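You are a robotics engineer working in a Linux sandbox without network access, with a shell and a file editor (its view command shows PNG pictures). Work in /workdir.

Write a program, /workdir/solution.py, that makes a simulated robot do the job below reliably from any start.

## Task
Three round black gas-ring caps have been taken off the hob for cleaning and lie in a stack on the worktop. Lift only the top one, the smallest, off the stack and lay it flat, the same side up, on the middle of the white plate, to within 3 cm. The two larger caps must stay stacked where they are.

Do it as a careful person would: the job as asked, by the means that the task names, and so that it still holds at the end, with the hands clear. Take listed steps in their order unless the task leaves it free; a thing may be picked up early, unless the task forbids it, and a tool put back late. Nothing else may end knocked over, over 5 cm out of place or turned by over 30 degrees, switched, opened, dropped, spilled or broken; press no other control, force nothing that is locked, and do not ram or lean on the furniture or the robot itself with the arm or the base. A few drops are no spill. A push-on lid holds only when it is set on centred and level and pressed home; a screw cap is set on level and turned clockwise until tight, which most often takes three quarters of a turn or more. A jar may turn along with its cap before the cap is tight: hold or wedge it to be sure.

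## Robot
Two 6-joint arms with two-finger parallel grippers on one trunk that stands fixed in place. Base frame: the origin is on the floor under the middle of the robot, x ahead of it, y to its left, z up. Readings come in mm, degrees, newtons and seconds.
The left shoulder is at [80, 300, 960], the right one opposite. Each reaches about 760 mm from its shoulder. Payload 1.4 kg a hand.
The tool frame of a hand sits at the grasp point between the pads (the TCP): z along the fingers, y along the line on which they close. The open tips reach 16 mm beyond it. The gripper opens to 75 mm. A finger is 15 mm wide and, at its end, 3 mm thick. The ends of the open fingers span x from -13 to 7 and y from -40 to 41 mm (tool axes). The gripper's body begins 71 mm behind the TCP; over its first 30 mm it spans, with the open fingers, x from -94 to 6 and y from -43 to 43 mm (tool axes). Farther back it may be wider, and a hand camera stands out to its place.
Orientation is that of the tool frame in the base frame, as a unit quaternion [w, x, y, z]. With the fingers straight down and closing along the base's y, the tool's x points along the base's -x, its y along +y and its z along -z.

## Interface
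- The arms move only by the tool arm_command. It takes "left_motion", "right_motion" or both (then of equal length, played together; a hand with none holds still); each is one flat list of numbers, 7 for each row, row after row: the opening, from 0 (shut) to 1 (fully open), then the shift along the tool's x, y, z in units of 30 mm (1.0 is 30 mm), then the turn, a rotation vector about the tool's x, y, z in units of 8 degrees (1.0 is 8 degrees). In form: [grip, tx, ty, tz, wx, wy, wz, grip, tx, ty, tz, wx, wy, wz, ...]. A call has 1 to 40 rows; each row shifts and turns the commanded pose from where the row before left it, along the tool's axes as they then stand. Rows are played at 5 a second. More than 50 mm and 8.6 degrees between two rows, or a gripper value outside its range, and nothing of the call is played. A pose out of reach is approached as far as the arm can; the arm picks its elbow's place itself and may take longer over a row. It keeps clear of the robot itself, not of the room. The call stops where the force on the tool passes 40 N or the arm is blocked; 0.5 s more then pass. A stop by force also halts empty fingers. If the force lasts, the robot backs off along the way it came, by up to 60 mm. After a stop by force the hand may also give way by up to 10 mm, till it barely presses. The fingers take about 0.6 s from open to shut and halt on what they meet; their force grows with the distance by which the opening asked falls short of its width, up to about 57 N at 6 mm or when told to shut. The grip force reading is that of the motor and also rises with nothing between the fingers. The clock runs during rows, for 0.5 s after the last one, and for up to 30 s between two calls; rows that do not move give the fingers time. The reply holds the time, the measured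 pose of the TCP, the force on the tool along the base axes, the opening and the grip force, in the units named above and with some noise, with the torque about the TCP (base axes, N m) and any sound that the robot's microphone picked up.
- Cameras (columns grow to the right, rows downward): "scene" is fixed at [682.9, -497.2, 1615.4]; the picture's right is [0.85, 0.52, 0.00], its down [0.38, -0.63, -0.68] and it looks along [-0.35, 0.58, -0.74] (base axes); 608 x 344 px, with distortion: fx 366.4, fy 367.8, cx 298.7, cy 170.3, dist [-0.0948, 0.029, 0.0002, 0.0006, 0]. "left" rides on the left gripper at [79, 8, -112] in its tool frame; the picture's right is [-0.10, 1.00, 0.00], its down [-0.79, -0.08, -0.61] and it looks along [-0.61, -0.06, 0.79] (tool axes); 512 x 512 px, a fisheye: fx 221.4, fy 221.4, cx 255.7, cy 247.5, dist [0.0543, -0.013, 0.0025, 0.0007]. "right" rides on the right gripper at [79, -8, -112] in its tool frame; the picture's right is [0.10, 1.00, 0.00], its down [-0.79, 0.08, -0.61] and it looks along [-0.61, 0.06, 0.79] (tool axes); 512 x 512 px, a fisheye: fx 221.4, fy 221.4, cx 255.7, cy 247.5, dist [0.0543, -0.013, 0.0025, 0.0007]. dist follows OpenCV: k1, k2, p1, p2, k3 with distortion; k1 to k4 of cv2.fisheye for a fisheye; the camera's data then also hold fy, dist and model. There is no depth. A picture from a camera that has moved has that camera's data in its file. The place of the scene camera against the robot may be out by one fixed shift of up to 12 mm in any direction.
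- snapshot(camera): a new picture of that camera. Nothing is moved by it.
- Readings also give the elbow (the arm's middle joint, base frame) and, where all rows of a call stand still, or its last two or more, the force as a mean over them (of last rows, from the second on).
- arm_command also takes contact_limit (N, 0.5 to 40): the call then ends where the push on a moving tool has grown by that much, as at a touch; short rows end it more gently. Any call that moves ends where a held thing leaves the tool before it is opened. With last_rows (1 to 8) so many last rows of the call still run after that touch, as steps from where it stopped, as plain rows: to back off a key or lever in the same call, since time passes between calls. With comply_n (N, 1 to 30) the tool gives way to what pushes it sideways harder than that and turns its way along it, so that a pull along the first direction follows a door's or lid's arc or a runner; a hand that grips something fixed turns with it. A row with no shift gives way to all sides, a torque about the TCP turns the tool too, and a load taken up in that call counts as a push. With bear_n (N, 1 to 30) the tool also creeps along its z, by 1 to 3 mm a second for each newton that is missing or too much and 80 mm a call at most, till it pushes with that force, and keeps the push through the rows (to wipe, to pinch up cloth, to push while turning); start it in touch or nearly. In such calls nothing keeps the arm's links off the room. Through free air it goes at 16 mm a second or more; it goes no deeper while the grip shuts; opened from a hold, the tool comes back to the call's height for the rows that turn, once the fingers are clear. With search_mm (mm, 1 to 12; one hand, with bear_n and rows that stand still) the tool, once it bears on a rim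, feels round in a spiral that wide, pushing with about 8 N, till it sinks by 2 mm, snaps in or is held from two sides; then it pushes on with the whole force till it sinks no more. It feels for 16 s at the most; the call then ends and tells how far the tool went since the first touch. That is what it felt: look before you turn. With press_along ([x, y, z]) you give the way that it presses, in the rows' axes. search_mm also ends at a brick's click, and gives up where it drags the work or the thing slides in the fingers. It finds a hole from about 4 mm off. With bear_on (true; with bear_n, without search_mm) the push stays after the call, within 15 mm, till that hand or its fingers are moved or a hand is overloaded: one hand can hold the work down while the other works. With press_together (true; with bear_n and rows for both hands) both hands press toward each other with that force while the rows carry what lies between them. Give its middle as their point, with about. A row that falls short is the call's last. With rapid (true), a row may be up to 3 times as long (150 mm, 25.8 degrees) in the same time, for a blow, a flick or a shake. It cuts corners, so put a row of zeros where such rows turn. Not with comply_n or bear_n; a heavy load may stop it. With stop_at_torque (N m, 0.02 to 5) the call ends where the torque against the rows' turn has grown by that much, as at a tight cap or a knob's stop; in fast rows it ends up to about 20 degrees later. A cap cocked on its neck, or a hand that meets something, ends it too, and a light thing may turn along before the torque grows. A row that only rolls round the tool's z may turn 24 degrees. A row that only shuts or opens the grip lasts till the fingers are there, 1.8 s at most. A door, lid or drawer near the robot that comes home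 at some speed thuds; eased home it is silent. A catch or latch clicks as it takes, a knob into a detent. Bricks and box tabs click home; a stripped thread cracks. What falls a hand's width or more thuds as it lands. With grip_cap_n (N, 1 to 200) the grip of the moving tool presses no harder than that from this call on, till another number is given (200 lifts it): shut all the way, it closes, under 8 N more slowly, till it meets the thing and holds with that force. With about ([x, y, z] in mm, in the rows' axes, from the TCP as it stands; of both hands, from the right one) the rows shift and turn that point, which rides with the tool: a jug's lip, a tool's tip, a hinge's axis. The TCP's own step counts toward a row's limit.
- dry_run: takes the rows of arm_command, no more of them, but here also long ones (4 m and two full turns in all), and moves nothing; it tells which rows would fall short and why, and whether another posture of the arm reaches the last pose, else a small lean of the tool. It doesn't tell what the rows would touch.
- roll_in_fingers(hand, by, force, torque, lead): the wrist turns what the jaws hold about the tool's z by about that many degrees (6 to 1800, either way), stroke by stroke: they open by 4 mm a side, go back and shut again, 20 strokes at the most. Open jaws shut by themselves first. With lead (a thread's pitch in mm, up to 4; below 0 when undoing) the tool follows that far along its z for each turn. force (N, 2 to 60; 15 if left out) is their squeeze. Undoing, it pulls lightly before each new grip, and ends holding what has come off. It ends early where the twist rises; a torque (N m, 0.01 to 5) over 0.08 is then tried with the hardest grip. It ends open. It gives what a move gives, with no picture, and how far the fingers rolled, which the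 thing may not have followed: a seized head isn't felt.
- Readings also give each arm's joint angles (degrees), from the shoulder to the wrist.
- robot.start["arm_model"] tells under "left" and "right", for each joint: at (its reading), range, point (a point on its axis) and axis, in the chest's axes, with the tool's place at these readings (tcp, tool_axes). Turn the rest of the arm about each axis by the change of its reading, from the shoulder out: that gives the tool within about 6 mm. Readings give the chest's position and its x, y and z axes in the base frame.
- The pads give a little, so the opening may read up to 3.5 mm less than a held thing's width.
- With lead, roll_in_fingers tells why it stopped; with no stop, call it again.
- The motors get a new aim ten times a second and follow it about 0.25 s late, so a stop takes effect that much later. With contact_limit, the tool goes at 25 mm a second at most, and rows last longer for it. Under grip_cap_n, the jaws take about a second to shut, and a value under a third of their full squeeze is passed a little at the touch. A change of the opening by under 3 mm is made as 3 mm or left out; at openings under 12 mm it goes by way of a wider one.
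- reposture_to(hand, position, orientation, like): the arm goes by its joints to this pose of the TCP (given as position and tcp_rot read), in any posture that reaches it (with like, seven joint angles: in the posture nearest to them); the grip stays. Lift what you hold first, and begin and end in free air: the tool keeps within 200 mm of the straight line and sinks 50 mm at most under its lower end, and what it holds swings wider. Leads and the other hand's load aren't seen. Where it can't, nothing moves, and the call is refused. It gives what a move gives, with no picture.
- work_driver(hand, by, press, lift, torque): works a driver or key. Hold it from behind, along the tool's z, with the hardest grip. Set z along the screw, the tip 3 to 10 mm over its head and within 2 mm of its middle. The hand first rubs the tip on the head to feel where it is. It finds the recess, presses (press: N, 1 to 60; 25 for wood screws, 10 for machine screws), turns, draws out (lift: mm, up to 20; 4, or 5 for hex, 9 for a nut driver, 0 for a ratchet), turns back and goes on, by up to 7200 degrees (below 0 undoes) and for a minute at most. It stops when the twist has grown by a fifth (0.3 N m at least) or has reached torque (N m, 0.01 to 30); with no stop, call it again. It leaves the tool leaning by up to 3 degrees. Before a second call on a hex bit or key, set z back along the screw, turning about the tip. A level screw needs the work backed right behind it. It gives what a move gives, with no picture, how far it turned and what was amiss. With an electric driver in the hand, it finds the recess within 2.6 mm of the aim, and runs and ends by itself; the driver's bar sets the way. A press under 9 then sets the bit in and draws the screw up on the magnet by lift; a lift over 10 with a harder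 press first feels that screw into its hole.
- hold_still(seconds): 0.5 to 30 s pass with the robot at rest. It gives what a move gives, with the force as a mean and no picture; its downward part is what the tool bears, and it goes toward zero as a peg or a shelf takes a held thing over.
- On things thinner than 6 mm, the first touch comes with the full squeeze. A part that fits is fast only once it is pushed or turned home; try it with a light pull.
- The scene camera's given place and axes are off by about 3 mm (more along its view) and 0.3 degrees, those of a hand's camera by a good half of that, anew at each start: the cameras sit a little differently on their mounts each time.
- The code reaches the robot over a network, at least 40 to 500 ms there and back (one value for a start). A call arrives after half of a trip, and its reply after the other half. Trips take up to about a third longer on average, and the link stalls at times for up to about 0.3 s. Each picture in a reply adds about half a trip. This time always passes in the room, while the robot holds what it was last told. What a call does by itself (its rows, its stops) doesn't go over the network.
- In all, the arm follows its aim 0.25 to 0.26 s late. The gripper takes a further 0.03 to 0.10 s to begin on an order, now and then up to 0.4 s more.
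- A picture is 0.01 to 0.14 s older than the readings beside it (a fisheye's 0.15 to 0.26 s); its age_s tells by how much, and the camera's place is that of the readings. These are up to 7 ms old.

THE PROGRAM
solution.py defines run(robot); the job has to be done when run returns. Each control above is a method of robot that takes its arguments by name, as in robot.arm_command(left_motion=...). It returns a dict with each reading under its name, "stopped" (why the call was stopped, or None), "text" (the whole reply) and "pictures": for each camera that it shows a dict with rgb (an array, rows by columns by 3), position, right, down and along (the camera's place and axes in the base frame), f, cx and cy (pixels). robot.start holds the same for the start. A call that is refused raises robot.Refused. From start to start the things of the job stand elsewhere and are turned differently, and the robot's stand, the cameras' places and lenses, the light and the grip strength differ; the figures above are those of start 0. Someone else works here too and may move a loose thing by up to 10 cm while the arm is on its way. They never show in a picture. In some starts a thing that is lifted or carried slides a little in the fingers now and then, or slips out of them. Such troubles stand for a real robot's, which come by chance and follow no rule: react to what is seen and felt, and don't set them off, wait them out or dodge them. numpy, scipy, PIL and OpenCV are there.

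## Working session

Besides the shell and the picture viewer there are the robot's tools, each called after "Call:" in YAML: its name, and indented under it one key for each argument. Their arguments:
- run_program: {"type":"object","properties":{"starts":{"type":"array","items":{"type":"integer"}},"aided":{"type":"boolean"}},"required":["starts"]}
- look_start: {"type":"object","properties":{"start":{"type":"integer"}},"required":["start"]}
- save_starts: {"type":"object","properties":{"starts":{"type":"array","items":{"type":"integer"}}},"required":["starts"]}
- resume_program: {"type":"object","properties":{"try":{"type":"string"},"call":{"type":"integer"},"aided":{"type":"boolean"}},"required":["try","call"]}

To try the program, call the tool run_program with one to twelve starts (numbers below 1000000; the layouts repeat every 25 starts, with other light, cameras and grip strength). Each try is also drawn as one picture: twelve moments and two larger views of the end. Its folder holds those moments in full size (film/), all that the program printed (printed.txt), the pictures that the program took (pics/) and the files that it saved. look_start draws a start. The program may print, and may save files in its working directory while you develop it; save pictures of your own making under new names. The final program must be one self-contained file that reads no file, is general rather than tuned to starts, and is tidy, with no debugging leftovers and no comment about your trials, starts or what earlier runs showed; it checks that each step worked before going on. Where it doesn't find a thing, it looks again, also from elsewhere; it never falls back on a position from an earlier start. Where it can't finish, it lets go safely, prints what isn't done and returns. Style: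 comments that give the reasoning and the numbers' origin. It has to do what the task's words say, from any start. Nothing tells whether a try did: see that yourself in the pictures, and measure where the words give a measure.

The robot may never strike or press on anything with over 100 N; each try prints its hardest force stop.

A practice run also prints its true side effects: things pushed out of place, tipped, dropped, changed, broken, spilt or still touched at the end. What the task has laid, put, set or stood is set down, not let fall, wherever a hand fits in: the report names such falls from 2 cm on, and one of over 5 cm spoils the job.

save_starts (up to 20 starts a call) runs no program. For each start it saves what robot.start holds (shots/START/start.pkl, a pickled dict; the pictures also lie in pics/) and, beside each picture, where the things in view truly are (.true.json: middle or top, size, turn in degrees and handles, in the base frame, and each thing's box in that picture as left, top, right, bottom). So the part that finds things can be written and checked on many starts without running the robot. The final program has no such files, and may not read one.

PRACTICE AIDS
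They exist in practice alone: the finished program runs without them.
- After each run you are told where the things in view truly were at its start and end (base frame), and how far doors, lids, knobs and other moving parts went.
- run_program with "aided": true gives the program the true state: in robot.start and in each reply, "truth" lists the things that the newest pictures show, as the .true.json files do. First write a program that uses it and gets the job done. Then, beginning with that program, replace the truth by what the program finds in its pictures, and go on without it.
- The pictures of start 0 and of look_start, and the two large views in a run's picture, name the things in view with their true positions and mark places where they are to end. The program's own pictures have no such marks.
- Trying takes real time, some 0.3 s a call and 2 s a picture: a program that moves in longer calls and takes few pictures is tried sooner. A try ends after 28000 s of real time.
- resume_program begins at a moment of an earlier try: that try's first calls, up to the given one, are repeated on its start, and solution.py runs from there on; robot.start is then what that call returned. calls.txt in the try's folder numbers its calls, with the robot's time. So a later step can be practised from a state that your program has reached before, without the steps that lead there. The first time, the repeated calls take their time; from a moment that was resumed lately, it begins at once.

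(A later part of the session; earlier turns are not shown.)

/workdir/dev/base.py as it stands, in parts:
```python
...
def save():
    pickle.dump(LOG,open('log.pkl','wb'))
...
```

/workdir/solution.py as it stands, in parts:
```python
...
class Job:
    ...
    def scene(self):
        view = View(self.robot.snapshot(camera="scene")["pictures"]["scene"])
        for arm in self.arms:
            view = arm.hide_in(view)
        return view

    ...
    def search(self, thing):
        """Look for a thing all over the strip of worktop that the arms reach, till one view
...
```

Call:
run_program:
  starts: [1015,2046,3105,4218,5323,6409,7512,8601,9728,10841,11907,13019]

```text
start 1015: the program ran to its end; ended at 43 s after 28 calls; force stops 0; side effects: none; picture: runs/023_start1015/film.png
truly, at the start (base frame, mm): small burner cap middle [520.0, 9.0, 914.0], turned -90.0 degrees; side plate middle [519.0, -176.0, 910.0], turned 77.0 degrees; oven mode dial middle [387.0, 255.0, 806.0], turned to 0.0 degrees (shut 0.0, open 270.0); oven temperature dial middle [387.0, -85.0, 806.0], turned to 0.0 degrees (shut 0.0, open 260.0); large burner cap middle [520.0, 9.0, 903.0], turned -90.0 degrees; medium burner cap middle [520.0, 9.0, 908.0], turned -90.0 degrees; top kitchen unit drawer middle [647.0, -492.0, 778.0], slid to 0.0 (shut 0.0, open 475.0); front left knob middle [727.0, 205.0, 916.0], turned to 0.0 degrees (shut 0.0, open 160.0); oven door middle [416.0, 85.0, 520.0], turned to -0.0 degrees (shut 0.0, open 88.0)
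truly, at the end (base frame, mm): small burner cap middle [518.0, -178.0, 909.0], turned -109.0 degrees; side plate middle [519.0, -176.0, 910.0], turned 77.0 degrees; oven mode dial middle [387.0, 255.0, 806.0], turned to 0.0 degrees (shut 0.0, open 270.0); oven temperature dial middle [387.0, -85.0, 806.0], turned to 0.0 degrees (shut 0.0, open 260.0); large burner cap middle [520.0, 9.0, 903.0], turned -90.0 degrees; medium burner cap middle [520.0, 9.0, 908.0], turned -90.0 degrees; front left knob middle [727.0, 205.0, 916.0], turned to 0.0 degrees (shut 0.0, open 160.0); oven door middle [416.0, 85.0, 520.0], turned to -0.0 degrees (shut 0.0, open 88.0); top kitchen unit drawer middle [647.0, -492.0, 778.0], slid to 0.0 (shut 0.0, open 475.0)
truly, parts that move: oven mode dial turns from 0 (shut) to 270 (open) degrees: 0 at the start, 0 to 0 on the way, 0 at the end; oven temperature dial turns from 0 (shut) to 260 (open) degrees: 0 at the start, 0 to 0 on the way, 0 at the end; top kitchen unit drawer slides from 0 (shut) to 475 (open) mm: 0 at the start, 0 to 0 on the way, 0 at the end; front left knob turns from 0 (shut) to 160 (open) degrees: 0 at the start, 0 to 0 on the way, 0 at the end; oven door turns from 0 (shut) to 88 (open) degrees: -0 at the start, -0 to -0 on the way, -0 at the end; front right knob turns from 0 (shut) to 160 (open) degrees: 0 at the start, 0 to 0 on the way, 0 at the end; back right knob turns from 0 (shut) to 160 (open) degrees: 0 at the start, 0 to 0 on the way, 0 at the end; back left knob turns from 0 (shut) to 160 (open) degrees: 0 at the start, 0 to 0 on the way, 0 at the end
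The small cap lies flat on the plate, 3 mm from its middle.

start 2046: the program ran to its end; ended at 42 s after 27 calls; force stops 0; side effects: none; picture: runs/023_start2046/film.png
truly, at the start (base frame, mm): small burner cap middle [520.0, 73.0, 914.0], turned -90.0 degrees; side plate middle [520.0, -129.0, 910.0], turned 63.0 degrees; oven temperature dial middle [387.0, -235.0, 806.0], turned to 0.0 degrees (shut 0.0, open 260.0); oven mode dial middle [387.0, 105.0, 806.0], turned to 0.0 degrees (shut 0.0, open 270.0); large burner cap middle [520.0, 73.0, 903.0], turned -90.0 degrees; medium burner cap middle [520.0, 73.0, 908.0], turned -90.0 degrees; whisk middle [695.0, 440.0, 927.0], turned 86.0 degrees; front right knob middle [727.0, -185.0, 916.0], turned to 0.0 degrees (shut 0.0, open 160.0); oven door middle [416.0, -65.0, 520.0], turned to -0.0 degrees (shut 0.0, open 88.0)
truly, at the end (base frame, mm): small burner cap middle [517.0, -133.0, 909.0], turned -109.0 degrees; side plate middle [520.0, -129.0, 910.0], turned 63.0 degrees; oven mode dial middle [387.0, 105.0, 806.0], turned to 0.0 degrees (shut 0.0, open 270.0); oven temperature dial middle [387.0, -235.0, 806.0], turned to 0.0 degrees (shut 0.0, open 260.0); large burner cap middle [520.0, 73.0, 903.0], turned -90.0 degrees; medium burner cap middle [520.0, 73.0, 908.0], turned -90.0 degrees; front right knob middle [727.0, -185.0, 916.0], turned to 0.0 degrees (shut 0.0, open 160.0); whisk middle [695.0, 440.0, 927.0], turned 86.0 degrees; back right knob middle [727.0, -105.0, 916.0], turned to 0.0 degrees (shut 0.0, open 160.0)
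truly, parts that move: oven temperature dial turns from 0 (shut) to 260 (open) degrees: 0 at the start, 0 to 0 on the way, 0 at the end; oven mode dial turns from 0 (shut) to 270 (open) degrees: 0 at the start, 0 to 0 on the way, 0 at the end; front right knob turns from 0 (shut) to 160 (open) degrees: 0 at the start, 0 to 0 on the way, 0 at the end; oven door turns from 0 (shut) to 88 (open) degrees: -0 at the start, -0 to -0 on the way, -0 at the end; front left knob turns from 0 (shut) to 160 (open) degrees: 0 at the start, 0 to 0 on the way, 0 at the end; back left knob turns from 0 (shut) to 160 (open) degrees: 0 at the start, 0 to 0 on the way, 0 at the end; back right knob turns from 0 (shut) to 160 (open) degrees: 0 at the start, 0 to 0 on the way, 0 at the end
The small cap lies flat on the plate, 6 mm from its middle.

start 3105: the program ran to its end; ended at 103 s after 55 calls; force stops 0; side effects: none; picture: runs/023_start3105/film.png
truly, at the start (base frame, mm): small burner cap middle [520.0, 158.0, 914.0], turned -90.0 degrees; side plate middle [574.0, -203.0, 910.0], turned 134.0 degrees; oven temperature dial middle [387.0, -235.0, 806.0], turned to 0.0 degrees (shut 0.0, open 260.0); oven mode dial middle [387.0, 105.0, 806.0], turned to 0.0 degrees (shut 0.0, open 270.0); large burner cap middle [520.0, 158.0, 903.0], turned -90.0 degrees; medium burner cap middle [520.0, 158.0, 908.0], turned -90.0 degrees; whisk middle [695.0, 440.0, 927.0], turned 86.0 degrees; front right knob middle [727.0, -185.0, 916.0], turned to 0.0 degrees (shut 0.0, open 160.0); oven door middle [416.0, -65.0, 520.0], turned to -0.0 degrees (shut 0.0, open 88.0)
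truly, at the end (base frame, mm): small burner cap middle [570.0, -204.0, 909.0], turned -125.0 degrees; side plate middle [574.0, -203.0, 910.0], turned 134.0 degrees; medium burner cap middle [521.0, 159.0, 908.0], turned -89.0 degrees; large burner cap middle [520.0, 158.0, 903.0], turned -90.0 degrees; oven temperature dial middle [387.0, -235.0, 806.0], turned to 0.0 degrees (shut 0.0, open 260.0); oven mode dial middle [387.0, 105.0, 806.0], turned to 0.0 degrees (shut 0.0, open 270.0); whisk middle [695.0, 440.0, 927.0], turned 86.0 degrees; front right knob middle [727.0, -185.0, 916.0], turned to 0.0 degrees (shut 0.0, open 160.0); back right knob middle [727.0, -105.0, 916.0], turned to 0.0 degrees (shut 0.0, open 160.0)
truly, parts that move: oven temperature dial turns from 0 (shut) to 260 (open) degrees: 0 at the start, 0 to 0 on the way, 0 at the end; oven mode dial turns from 0 (shut) to 270 (open) degrees: 0 at the start, 0 to 0 on the way, 0 at the end; front right knob turns from 0 (shut) to 160 (open) degrees: 0 at the start, 0 to 0 on the way, 0 at the end; oven door turns from 0 (shut) to 88 (open) degrees: -0 at the start, -0 to -0 on the way, -0 at the end; front left knob turns from 0 (shut) to 160 (open) degrees: 0 at the start, 0 to 0 on the way, 0 at the end; back left knob turns from 0 (shut) to 160 (open) degrees: 0 at the start, 0 to 0 on the way, 0 at the end; back right knob turns from 0 (shut) to 160 (open) degrees: 0 at the start, 0 to 0 on the way, 0 at the end
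The small cap lies flat on the plate, 5 mm from its middle.

start 4218: the program ran to its end; ended at 104 s after 61 calls; force stops 0; side effects: none; picture: runs/023_start4218/film.png
truly, at the start (base frame, mm): small burner cap middle [559.0, 100.0, 914.0], turned -90.0 degrees; side plate middle [514.0, -212.0, 910.0], turned 114.0 degrees; oven mode dial middle [387.0, 205.0, 806.0], turned to 0.0 degrees (shut 0.0, open 270.0); oven temperature dial middle [387.0, -135.0, 806.0], turned to 0.0 degrees (shut 0.0, open 260.0); large burner cap middle [559.0, 100.0, 903.0], turned -90.0 degrees; medium burner cap middle [559.0, 100.0, 908.0], turned -90.0 degrees; top kitchen unit drawer middle [647.0, -542.0, 778.0], slid to 0.0 (shut 0.0, open 475.0); whisk middle [695.0, 540.0, 927.0], turned 86.0 degrees; front left knob middle [727.0, 155.0, 916.0], turned to 0.0 degrees (shut 0.0, open 160.0)
truly, at the end (base frame, mm): small burner cap middle [513.0, -212.0, 909.0], turned -127.0 degrees; side plate middle [514.0, -212.0, 910.0], turned 114.0 degrees; oven mode dial middle [387.0, 205.0, 806.0], turned to 0.0 degrees (shut 0.0, open 270.0); oven temperature dial middle [387.0, -135.0, 806.0], turned to 0.0 degrees (shut 0.0, open 260.0); medium burner cap middle [559.0, 100.0, 908.0], turned -90.0 degrees; large burner cap middle [559.0, 100.0, 903.0], turned -90.0 degrees; front left knob middle [727.0, 155.0, 916.0], turned to 0.0 degrees (shut 0.0, open 160.0); whisk middle [695.0, 540.0, 927.0], turned 86.0 degrees; front right knob middle [727.0, -85.0, 916.0], turned to 0.0 degrees (shut 0.0, open 160.0); back left knob middle [727.0, 75.0, 916.0], turned to 0.0 degrees (shut 0.0, open 160.0)
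truly, parts that move: oven mode dial turns from 0 (shut) to 270 (open) degrees: 0 at the start, 0 to 0 on the way, 0 at the end; oven temperature dial turns from 0 (shut) to 260 (open) degrees: 0 at the start, 0 to 0 on the way, 0 at the end; top kitchen unit drawer slides from 0 (shut) to 475 (open) mm: 0 at the start, 0 to 0 on the way, 0 at the end; front left knob turns from 0 (shut) to 160 (open) degrees: 0 at the start, 0 to 0 on the way, 0 at the end; back left knob turns from 0 (shut) to 160 (open) degrees: 0 at the start, 0 to 0 on the way, 0 at the end; back right knob turns from 0 (shut) to 160 (open) degrees: 0 at the start, 0 to 0 on the way, 0 at the end; front right knob turns from 0 (shut) to 160 (open) degrees: 0 at the start, 0 to 0 on the way, 0 at the end; oven door turns from 0 (shut) to 88 (open) degrees: -0 at the start, -0 to -0 on the way, -0 at the end
Looking again: the cap is not where it was
The small cap lies flat on the plate, 2 mm from its middle.

start 5323: the program ran to its end; ended at 51 s after 30 calls; force stops 0; side effects: none; picture: runs/023_start5323/film.png
truly, at the start (base frame, mm): small burner cap middle [570.0, 173.0, 914.0], turned -90.0 degrees; side plate middle [637.0, -23.0, 910.0], turned 44.0 degrees; oven mode dial middle [437.0, 205.0, 806.0], turned to 0.0 degrees (shut 0.0, open 270.0); oven temperature dial middle [437.0, -135.0, 806.0], turned to 0.0 degrees (shut 0.0, open 260.0); large burner cap middle [570.0, 173.0, 903.0], turned -90.0 degrees; medium burner cap middle [570.0, 173.0, 908.0], turned -90.0 degrees; top kitchen unit drawer middle [697.0, -542.0, 778.0], slid to 0.0 (shut 0.0, open 475.0); whisk middle [745.0, 540.0, 927.0], turned 86.0 degrees; front left knob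 middle [777.0, 155.0, 916.0], turned to 0.0 degrees (shut 0.0, open 160.0); front right knob middle [777.0, -85.0, 916.0], turned to 0.0 degrees (shut 0.0, open 160.0); back left knob middle [777.0, 75.0, 916.0], turned to 0.0 degrees (shut 0.0, open 160.0)
truly, at the end (base frame, mm): small burner cap middle [634.0, -26.0, 909.0], turned -107.0 degrees; side plate middle [637.0, -23.0, 910.0], turned 44.0 degrees; oven temperature dial middle [437.0, -135.0, 806.0], turned to 0.0 degrees (shut 0.0, open 260.0); medium burner cap middle [570.0, 173.0, 908.0], turned -90.0 degrees; large burner cap middle [570.0, 173.0, 903.0], turned -90.0 degrees; oven mode dial middle [437.0, 205.0, 806.0], turned to 0.0 degrees (shut 0.0, open 270.0); top kitchen unit drawer middle [697.0, -542.0, 778.0], slid to 0.0 (shut 0.0, open 475.0); front right knob middle [777.0, -85.0, 916.0], turned to 0.0 degrees (shut 0.0, open 160.0); whisk middle [745.0, 540.0, 927.0], turned 86.0 degrees; front left knob middle [777.0, 155.0, 916.0], turned to 0.0 degrees (shut 0.0, open 160.0)
truly, parts that move: oven mode dial turns from 0 (shut) to 270 (open) degrees: 0 at the start, 0 to 0 on the way, 0 at the end; oven temperature dial turns from 0 (shut) to 260 (open) degrees: 0 at the start, 0 to 0 on the way, 0 at the end; top kitchen unit drawer slides from 0 (shut) to 475 (open) mm: 0 at the start, 0 to 0 on the way, 0 at the end; front left knob turns from 0 (shut) to 160 (open) degrees: 0 at the start, 0 to 0 on the way, 0 at the end; front right knob turns from 0 (shut) to 160 (open) degrees: 0 at the start, 0 to 0 on the way, 0 at the end; back left knob turns from 0 (shut) to 160 (open) degrees: 0 at the start, 0 to 0 on the way, 0 at the end; back right knob turns from 0 (shut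) to 160 (open) degrees: 0 at the start, 0 to 0 on the way, 0 at the end; oven door turns from 0 (shut) to 88 (open) degrees: -0 at the start, -0 to -0 on the way, -0 at the end
The small cap lies flat on the plate, 5 mm from its middle.

start 6409: the program ran to its end; ended at 42 s after 28 calls; force stops 0; side effects: none; picture: runs/023_start6409/film.png
truly, at the start (base frame, mm): small burner cap middle [470.0, -84.0, 914.0], turned -90.0 degrees; side plate middle [462.0, -386.0, 910.0], turned -117.0 degrees; oven temperature dial middle [337.0, -185.0, 806.0], turned to 0.0 degrees (shut 0.0, open 260.0); oven mode dial middle [337.0, 155.0, 806.0], turned to 0.0 degrees (shut 0.0, open 270.0); large burner cap middle [470.0, -84.0, 903.0], turned -90.0 degrees; medium burner cap middle [470.0, -84.0, 908.0], turned -90.0 degrees; whisk middle [645.0, 490.0, 927.0], turned 86.0 degrees; front right knob middle [677.0, -135.0, 916.0], turned to 0.0 degrees (shut 0.0, open 160.0); front left knob middle [677.0, 105.0, 916.0], turned to 0.0 degrees (shut 0.0, open 160.0); top kitchen unit drawer middle [597.0, -592.0, 778.0], slid to 0.0 (shut 0.0, open 475.0); back right knob middle [677.0, -55.0, 916.0], turned to 0.0 degrees (shut 0.0, open 160.0)
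truly, at the end (base frame, mm): small burner cap middle [462.0, -387.0, 909.0], turned -132.0 degrees; side plate middle [462.0, -386.0, 910.0], turned -117.0 degrees; oven mode dial middle [337.0, 155.0, 806.0], turned to 0.0 degrees (shut 0.0, open 270.0); medium burner cap middle [469.0, -82.0, 908.0], turned -90.0 degrees; large burner cap middle [470.0, -84.0, 903.0], turned -90.0 degrees; oven temperature dial middle [337.0, -185.0, 806.0], turned to 0.0 degrees (shut 0.0, open 260.0); front right knob middle [677.0, -135.0, 916.0], turned to 0.0 degrees (shut 0.0, open 160.0); whisk middle [645.0, 490.0, 927.0], turned 86.0 degrees; back right knob middle [677.0, -55.0, 916.0], turned to 0.0 degrees (shut 0.0, open 160.0); front left knob middle [677.0, 105.0, 916.0], turned to 0.0 degrees (shut 0.0, open 160.0)
truly, parts that move: oven temperature dial turns from 0 (shut) to 260 (open) degrees: 0 at the start, 0 to 0 on the way, 0 at the end; oven mode dial turns from 0 (shut) to 270 (open) degrees: 0 at the start, 0 to 0 on the way, 0 at the end; front right knob turns from 0 (shut) to 160 (open) degrees: 0 at the start, 0 to 0 on the way, 0 at the end; front left knob turns from 0 (shut) to 160 (open) degrees: 0 at the start, 0 to 0 on the way, 0 at the end; top kitchen unit drawer slides from 0 (shut) to 475 (open) mm: 0 at the start, 0 to 0 on the way, 0 at the end; back right knob turns from 0 (shut) to 160 (open) degrees: 0 at the start, 0 to 0 on the way, 0 at the end; back left knob turns from 0 (shut) to 160 (open) degrees: 0 at the start, 0 to 0 on the way, 0 at the end; oven door turns from 0 (shut) to 88 (open) degrees: -0 at the start, -0 to -0 on the way, -0 at the end
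The small cap lies flat on the plate, 2 mm from its middle.

start 7512: the program ran to its end; ended at 43 s after 26 calls; force stops 0; side effects: none; picture: runs/023_start7512/film.png
truly, at the start (base frame, mm): small burner cap middle [520.0, 88.0, 914.0], turned -90.0 degrees; side plate middle [508.0, -77.0, 910.0], turned 84.0 degrees; oven mode dial middle [387.0, 255.0, 806.0], turned to 0.0 degrees (shut 0.0, open 270.0); oven temperature dial middle [387.0, -85.0, 806.0], turned to 0.0 degrees (shut 0.0, open 260.0); large burner cap middle [520.0, 88.0, 903.0], turned -90.0 degrees; medium burner cap middle [520.0, 88.0, 908.0], turned -90.0 degrees; top kitchen unit drawer middle [647.0, -492.0, 778.0], slid to 0.0 (shut 0.0, open 475.0); front left knob middle [727.0, 205.0, 916.0], turned to 0.0 degrees (shut 0.0, open 160.0); oven door middle [416.0, 85.0, 520.0], turned to -0.0 degrees (shut 0.0, open 88.0)
truly, at the end (base frame, mm): small burner cap middle [504.0, -75.0, 909.0], turned -104.0 degrees; side plate middle [508.0, -77.0, 910.0], turned 84.0 degrees; oven temperature dial middle [387.0, -85.0, 806.0], turned to 0.0 degrees (shut 0.0, open 260.0); oven mode dial middle [387.0, 255.0, 806.0], turned to 0.0 degrees (shut 0.0, open 270.0); medium burner cap middle [520.0, 88.0, 908.0], turned -90.0 degrees; large burner cap middle [520.0, 88.0, 903.0], turned -90.0 degrees; front left knob middle [727.0, 205.0, 916.0], turned to 0.0 degrees (shut 0.0, open 160.0); top kitchen unit drawer middle [647.0, -492.0, 778.0], slid to 0.0 (shut 0.0, open 475.0); back left knob middle [727.0, 125.0, 916.0], turned to 0.0 degrees (shut 0.0, open 160.0); whisk middle [695.0, 590.0, 927.0], turned 86.0 degrees
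truly, parts that move: oven mode dial turns from 0 (shut) to 270 (open) degrees: 0 at the start, 0 to 0 on the way, 0 at the end; oven temperature dial turns from 0 (shut) to 260 (open) degrees: 0 at the start, 0 to 0 on the way, 0 at the end; top kitchen unit drawer slides from 0 (shut) to 475 (open) mm: 0 at the start, 0 to 0 on the way, 0 at the end; front left knob turns from 0 (shut) to 160 (open) degrees: 0 at the start, 0 to 0 on the way, 0 at the end; oven door turns from 0 (shut) to 88 (open) degrees: -0 at the start, -0 to -0 on the way, -0 at the end; back left knob turns from 0 (shut) to 160 (open) degrees: 0 at the start, 0 to 0 on the way, 0 at the end; back right knob turns from 0 (shut) to 160 (open) degrees: 0 at the start, 0 to 0 on the way, 0 at the end; front right knob turns from 0 (shut) to 160 (open) degrees: 0 at the start, 0 to 0 on the way, 0 at the end
The small cap lies flat on the plate, 6 mm from its middle.

start 8601: the program ran to its end; ended at 41 s after 28 calls; force stops 0; side effects: none; picture: runs/023_start8601/film.png
truly, at the start (base frame, mm): small burner cap middle [470.0, -125.0, 914.0], turned -90.0 degrees; side plate middle [480.0, -420.0, 910.0], turned 97.0 degrees; oven temperature dial middle [337.0, -185.0, 806.0], turned to 0.0 degrees (shut 0.0, open 260.0); oven mode dial middle [337.0, 155.0, 806.0], turned to 0.0 degrees (shut 0.0, open 270.0); large burner cap middle [470.0, -125.0, 903.0], turned -90.0 degrees; medium burner cap middle [470.0, -125.0, 908.0], turned -90.0 degrees; whisk middle [645.0, 490.0, 927.0], turned 86.0 degrees; front right knob middle [677.0, -135.0, 916.0], turned to 0.0 degrees (shut 0.0, open 160.0); front left knob middle [677.0, 105.0, 916.0], turned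 to 0.0 degrees (shut 0.0, open 160.0); top kitchen unit drawer middle [597.0, -592.0, 778.0], slid to 0.0 (shut 0.0, open 475.0); back right knob middle [677.0, -55.0, 916.0], turned to 0.0 degrees (shut 0.0, open 160.0)
truly, at the end (base frame, mm): small burner cap middle [476.0, -421.0, 909.0], turned -129.0 degrees; side plate middle [480.0, -420.0, 910.0], turned 97.0 degrees; oven mode dial middle [337.0, 155.0, 806.0], turned to 0.0 degrees (shut 0.0, open 270.0); medium burner cap middle [470.0, -125.0, 908.0], turned -90.0 degrees; large burner cap middle [470.0, -125.0, 903.0], turned -90.0 degrees; oven temperature dial middle [337.0, -185.0, 806.0], turned to 0.0 degrees (shut 0.0, open 260.0); whisk middle [645.0, 490.0, 927.0], turned 86.0 degrees; front right knob middle [677.0, -135.0, 916.0], turned to 0.0 degrees (shut 0.0, open 160.0); front left knob middle [677.0, 105.0, 916.0], turned to 0.0 degrees (shut 0.0, open 160.0); back right knob middle [677.0, -55.0, 916.0], turned to 0.0 degrees (shut 0.0, open 160.0)
truly, parts that move: oven temperature dial turns from 0 (shut) to 260 (open) degrees: 0 at the start, 0 to 0 on the way, 0 at the end; oven mode dial turns from 0 (shut) to 270 (open) degrees: 0 at the start, 0 to 0 on the way, 0 at the end; front right knob turns from 0 (shut) to 160 (open) degrees: 0 at the start, 0 to 0 on the way, 0 at the end; front left knob turns from 0 (shut) to 160 (open) degrees: 0 at the start, 0 to 0 on the way, 0 at the end; top kitchen unit drawer slides from 0 (shut) to 475 (open) mm: 0 at the start, 0 to 0 on the way, 0 at the end; back right knob turns from 0 (shut) to 160 (open) degrees: 0 at the start, 0 to 0 on the way, 0 at the end; back left knob turns from 0 (shut) to 160 (open) degrees: 0 at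 the start, 0 to 0 on the way, 0 at the end; oven door turns from 0 (shut) to 88 (open) degrees: -0 at the start, -0 to -0 on the way, -0 at the end
The small cap lies flat on the plate, 6 mm from its middle.

start 9728: the program ran to its end; ended at 45 s after 26 calls; force stops 0; side effects: none; picture: runs/023_start9728/film.png
truly, at the start (base frame, mm): small burner cap middle [520.0, 248.0, 914.0], turned -90.0 degrees; side plate middle [589.0, -83.0, 910.0], turned 2.0 degrees; oven mode dial middle [387.0, 255.0, 806.0], turned to 0.0 degrees (shut 0.0, open 270.0); large burner cap middle [520.0, 248.0, 903.0], turned -90.0 degrees; medium burner cap middle [520.0, 248.0, 908.0], turned -90.0 degrees; oven temperature dial middle [387.0, -85.0, 806.0], turned to 0.0 degrees (shut 0.0, open 260.0); top kitchen unit drawer middle [647.0, -492.0, 778.0], slid to 0.0 (shut 0.0, open 475.0); front left knob middle [727.0, 205.0, 916.0], turned to 0.0 degrees (shut 0.0, open 160.0); oven door middle [416.0, 85.0, 520.0], turned to -0.0 degrees (shut 0.0, open 88.0)
truly, at the end (base frame, mm): small burner cap middle [586.0, -81.0, 909.0], turned -120.0 degrees; side plate middle [589.0, -83.0, 910.0], turned 2.0 degrees; medium burner cap middle [520.0, 248.0, 908.0], turned -90.0 degrees; large burner cap middle [520.0, 248.0, 903.0], turned -90.0 degrees; oven temperature dial middle [387.0, -85.0, 806.0], turned to 0.0 degrees (shut 0.0, open 260.0); oven mode dial middle [387.0, 255.0, 806.0], turned to 0.0 degrees (shut 0.0, open 270.0); front left knob middle [727.0, 205.0, 916.0], turned to 0.0 degrees (shut 0.0, open 160.0); top kitchen unit drawer middle [647.0, -492.0, 778.0], slid to 0.0 (shut 0.0, open 475.0); back left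 knob middle [727.0, 125.0, 916.0], turned to 0.0 degrees (shut 0.0, open 160.0); whisk middle [695.0, 590.0, 927.0], turned 86.0 degrees
truly, parts that move: oven mode dial turns from 0 (shut) to 270 (open) degrees: 0 at the start, 0 to 0 on the way, 0 at the end; oven temperature dial turns from 0 (shut) to 260 (open) degrees: 0 at the start, 0 to 0 on the way, 0 at the end; top kitchen unit drawer slides from 0 (shut) to 475 (open) mm: 0 at the start, 0 to 0 on the way, 0 at the end; front left knob turns from 0 (shut) to 160 (open) degrees: 0 at the start, 0 to 0 on the way, 0 at the end; oven door turns from 0 (shut) to 88 (open) degrees: -0 at the start, -0 to -0 on the way, -0 at the end; back left knob turns from 0 (shut) to 160 (open) degrees: 0 at the start, 0 to 0 on the way, 0 at the end; back right knob turns from 0 (shut) to 160 (open) degrees: 0 at the start, 0 to 0 on the way, 0 at the end; front right knob turns from 0 (shut) to 160 (open) degrees: 0 at the start, 0 to 0 on the way, 0 at the end
The small cap lies flat on the plate, 5 mm from its middle.

start 10841: the program ran to its end; ended at 45 s after 26 calls; force stops 0; side effects: none; picture: runs/023_start10841/film.png
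truly, at the start (base frame, mm): small burner cap middle [520.0, 139.0, 914.0], turned -90.0 degrees; side plate middle [556.0, -116.0, 910.0], turned -152.0 degrees; oven temperature dial middle [387.0, -185.0, 806.0], turned to 0.0 degrees (shut 0.0, open 260.0); oven mode dial middle [387.0, 155.0, 806.0], turned to 0.0 degrees (shut 0.0, open 270.0); large burner cap middle [520.0, 139.0, 903.0], turned -90.0 degrees; medium burner cap middle [520.0, 139.0, 908.0], turned -90.0 degrees; whisk middle [695.0, 490.0, 927.0], turned 86.0 degrees
truly, at the end (base frame, mm): small burner cap middle [550.0, -113.0, 909.0], turned -111.0 degrees; side plate middle [556.0, -116.0, 910.0], turned -152.0 degrees; oven temperature dial middle [387.0, -185.0, 806.0], turned to 0.0 degrees (shut 0.0, open 260.0); medium burner cap middle [520.0, 139.0, 908.0], turned -90.0 degrees; large burner cap middle [520.0, 139.0, 903.0], turned -90.0 degrees; oven mode dial middle [387.0, 155.0, 806.0], turned to 0.0 degrees (shut 0.0, open 270.0); whisk middle [695.0, 490.0, 927.0], turned 86.0 degrees; front left knob middle [727.0, 105.0, 916.0], turned to 0.0 degrees (shut 0.0, open 160.0)
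truly, parts that move: oven temperature dial turns from 0 (shut) to 260 (open) degrees: 0 at the start, 0 to 0 on the way, 0 at the end; oven mode dial turns from 0 (shut) to 270 (open) degrees: 0 at the start, 0 to 0 on the way, 0 at the end; front left knob turns from 0 (shut) to 160 (open) degrees: 0 at the start, 0 to 0 on the way, 0 at the end; back left knob turns from 0 (shut) to 160 (open) degrees: 0 at the start, 0 to 0 on the way, 0 at the end; back right knob turns from 0 (shut) to 160 (open) degrees: 0 at the start, 0 to 0 on the way, 0 at the end; front right knob turns from 0 (shut) to 160 (open) degrees: 0 at the start, 0 to 0 on the way, 0 at the end; oven door turns from 0 (shut) to 88 (open) degrees: -0 at the start, -0 to -0 on the way, -0 at the end
The small cap lies flat on the plate, 9 mm from its middle.

start 11907: the program ran to its end; ended at 44 s after 28 calls; force stops 0; side effects: none; picture: runs/023_start11907/film.png
truly, at the start (base frame, mm): small burner cap middle [520.0, 34.0, 914.0], turned -90.0 degrees; side plate middle [502.0, -184.0, 910.0], turned 176.0 degrees; oven mode dial middle [387.0, 255.0, 806.0], turned to 0.0 degrees (shut 0.0, open 270.0); oven temperature dial middle [387.0, -85.0, 806.0], turned to 0.0 degrees (shut 0.0, open 260.0); large burner cap middle [520.0, 34.0, 903.0], turned -90.0 degrees; medium burner cap middle [520.0, 34.0, 908.0], turned -90.0 degrees; top kitchen unit drawer middle [647.0, -492.0, 778.0], slid to 0.0 (shut 0.0, open 475.0); front left knob middle [727.0, 205.0, 916.0], turned to 0.0 degrees (shut 0.0, open 160.0); oven door middle [416.0, 85.0, 520.0], turned to -0.0 degrees (shut 0.0, open 88.0)
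truly, at the end (base frame, mm): small burner cap middle [501.0, -186.0, 909.0], turned -112.0 degrees; side plate middle [502.0, -184.0, 910.0], turned 177.0 degrees; oven mode dial middle [387.0, 255.0, 806.0], turned to 0.0 degrees (shut 0.0, open 270.0); large burner cap middle [520.0, 34.0, 903.0], turned -90.0 degrees; medium burner cap middle [520.0, 34.0, 908.0], turned -90.0 degrees; oven temperature dial middle [387.0, -85.0, 806.0], turned to 0.0 degrees (shut 0.0, open 260.0); front left knob middle [727.0, 205.0, 916.0], turned to 0.0 degrees (shut 0.0, open 160.0); oven door middle [416.0, 85.0, 520.0], turned to -0.0 degrees (shut 0.0, open 88.0); top kitchen unit drawer middle [647.0, -492.0, 778.0], slid to 0.0 (shut 0.0, open 475.0)
truly, parts that move: oven mode dial turns from 0 (shut) to 270 (open) degrees: 0 at the start, 0 to 0 on the way, 0 at the end; oven temperature dial turns from 0 (shut) to 260 (open) degrees: 0 at the start, 0 to 0 on the way, 0 at the end; top kitchen unit drawer slides from 0 (shut) to 475 (open) mm: 0 at the start, 0 to 0 on the way, 0 at the end; front left knob turns from 0 (shut) to 160 (open) degrees: 0 at the start, 0 to 0 on the way, 0 at the end; oven door turns from 0 (shut) to 88 (open) degrees: -0 at the start, -0 to -0 on the way, -0 at the end; front right knob turns from 0 (shut) to 160 (open) degrees: 0 at the start, 0 to 0 on the way, 0 at the end; back right knob turns from 0 (shut) to 160 (open) degrees: 0 at the start, 0 to 0 on the way, 0 at the end; back left knob turns from 0 (shut) to 160 (open) degrees: 0 at the start, 0 to 0 on the way, 0 at the end
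The small cap lies flat on the plate, 3 mm from its middle.

start 13019: the program ran to its end; ended at 43 s after 31 calls; force stops 0; side effects: none; picture: runs/023_start13019/film.png
truly, at the start (base frame, mm): small burner cap middle [470.0, -26.0, 914.0], turned -90.0 degrees; side plate middle [523.0, -206.0, 910.0], turned -73.0 degrees; oven mode dial middle [337.0, 205.0, 806.0], turned to 0.0 degrees (shut 0.0, open 270.0); oven temperature dial middle [337.0, -135.0, 806.0], turned to 0.0 degrees (shut 0.0, open 260.0); large burner cap middle [470.0, -26.0, 903.0], turned -90.0 degrees; medium burner cap middle [470.0, -26.0, 908.0], turned -90.0 degrees; top kitchen unit drawer middle [597.0, -542.0, 778.0], slid to 0.0 (shut 0.0, open 475.0); whisk middle [645.0, 540.0, 927.0], turned 86.0 degrees; front left knob middle [677.0, 155.0, 916.0], turned to 0.0 degrees (shut 0.0, open 160.0); front right knob middle [677.0, -85.0, 916.0], turned to 0.0 degrees (shut 0.0, open 160.0); back left knob middle [677.0, 75.0, 916.0], turned to 0.0 degrees (shut 0.0, open 160.0)
truly, at the end (base frame, mm): small burner cap middle [522.0, -207.0, 909.0], turned -113.0 degrees; side plate middle [523.0, -206.0, 910.0], turned -73.0 degrees; oven mode dial middle [337.0, 205.0, 806.0], turned to 0.0 degrees (shut 0.0, open 270.0); oven temperature dial middle [337.0, -135.0, 806.0], turned to 0.0 degrees (shut 0.0, open 260.0); medium burner cap middle [470.0, -26.0, 908.0], turned -90.0 degrees; large burner cap middle [470.0, -26.0, 903.0], turned -90.0 degrees; whisk middle [645.0, 540.0, 927.0], turned 86.0 degrees; front left knob middle [677.0, 155.0, 916.0], turned to 0.0 degrees (shut 0.0, open 160.0); front right knob middle [677.0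, -85.0, 916.0], turned to 0.0 degrees (shut 0.0, open 160.0); back left knob middle [677.0, 75.0, 916.0], turned to 0.0 degrees (shut 0.0, open 160.0); top kitchen unit drawer middle [597.0, -542.0, 778.0], slid to 0.0 (shut 0.0, open 475.0)
truly, parts that move: oven mode dial turns from 0 (shut) to 270 (open) degrees: 0 at the start, 0 to 0 on the way, 0 at the end; oven temperature dial turns from 0 (shut) to 260 (open) degrees: 0 at the start, 0 to 0 on the way, 0 at the end; top kitchen unit drawer slides from 0 (shut) to 475 (open) mm: 0 at the start, 0 to 0 on the way, 0 at the end; front left knob turns from 0 (shut) to 160 (open) degrees: 0 at the start, 0 to 0 on the way, 0 at the end; front right knob turns from 0 (shut) to 160 (open) degrees: 0 at the start, 0 to 0 on the way, 0 at the end; back left knob turns from 0 (shut) to 160 (open) degrees: 0 at the start, 0 to 0 on the way, 0 at the end; back right knob turns from 0 (shut) to 160 (open) degrees: 0 at the start, 0 to 0 on the way, 0 at the end; oven door turns from 0 (shut) to 88 (open) degrees: -0 at the start, -0 to -0 on the way, -0 at the end
The small cap lies flat on the plate, 2 mm from its middle.
```

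```bash
cd /workdir && cmp solution.py final_v2.py && python - <<'E'
import glob,re,json
from PIL import Image,ImageDraw
rs=sorted(glob.glob('runs/023_*'))+['runs/017_start255']
W=Image.new('RGB',(5*240,3*180+2*170))
for k,r in enumerate(rs):
    ps=sorted(f for f in glob.glob(r+'/pics/*') if re.search(r'(left|right)\.png$',f))
    p=[f for f in ps if (lambda q:((q[0]-80)**2+(abs(q[1])-300)**2)**.5)(json.load(open(f[:-3]+'json'))['position'])>195][-1]
    im=Image.open(p).convert('RGB').crop((146,65,366,230)).resize((240,180),Image.LANCZOS)
    ImageDraw.Draw(im).text((4,4),r.split('_')[-1],fill=(255,0,0)); W.paste(im,(k%5*240,k//5*180))
for k,p in enumerate(sorted(glob.glob('runs/023_start4218/pics/*scene.png'))[-8:]):
    im=Image.open(p).convert('RGB').crop((150,80,450,250))
    ImageDraw.Draw(im).text((4,4),'4218 '+p.split('/')[-1][:3],fill=(255,0,0)); W.paste(im,(k%4*300,540+k//4*170))
W.save('dev/v.png')
E
```

```text
(no output)
```

View /workdir/dev/v.png

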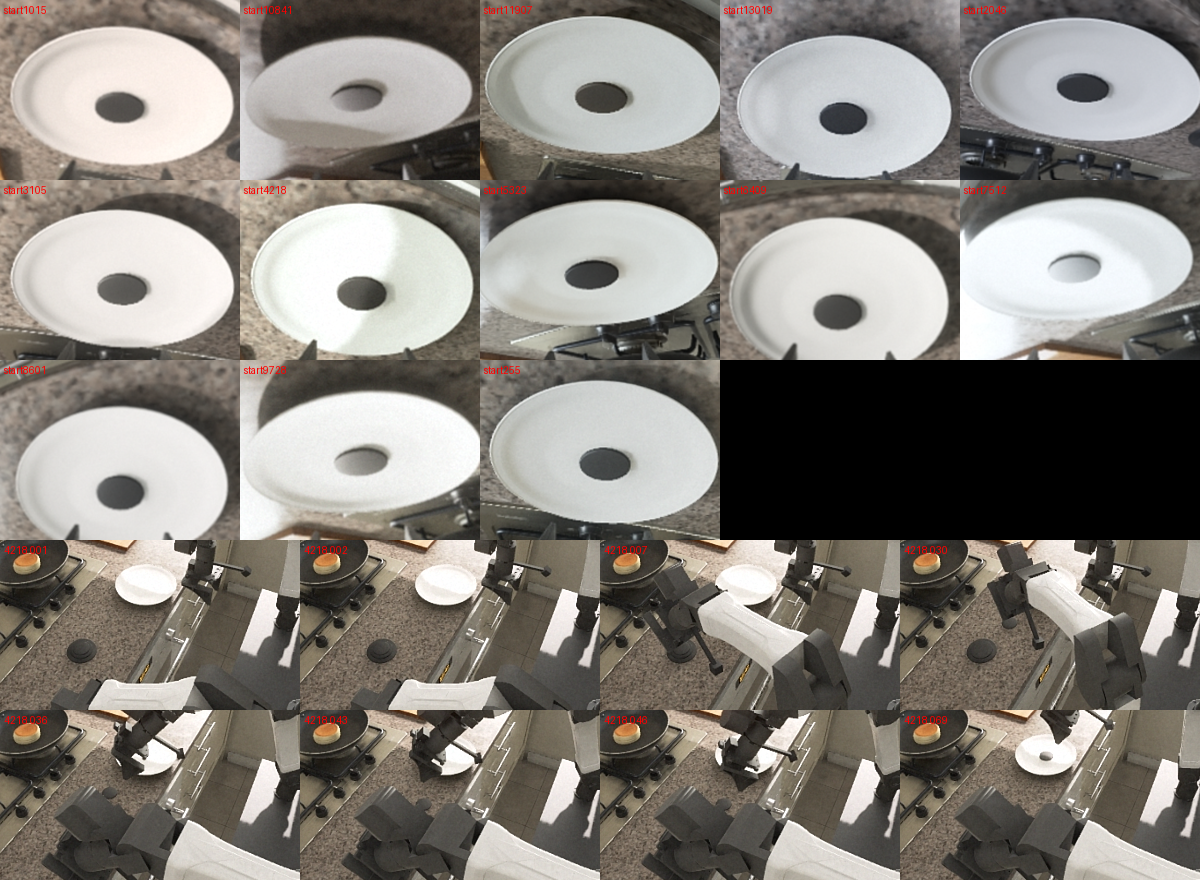

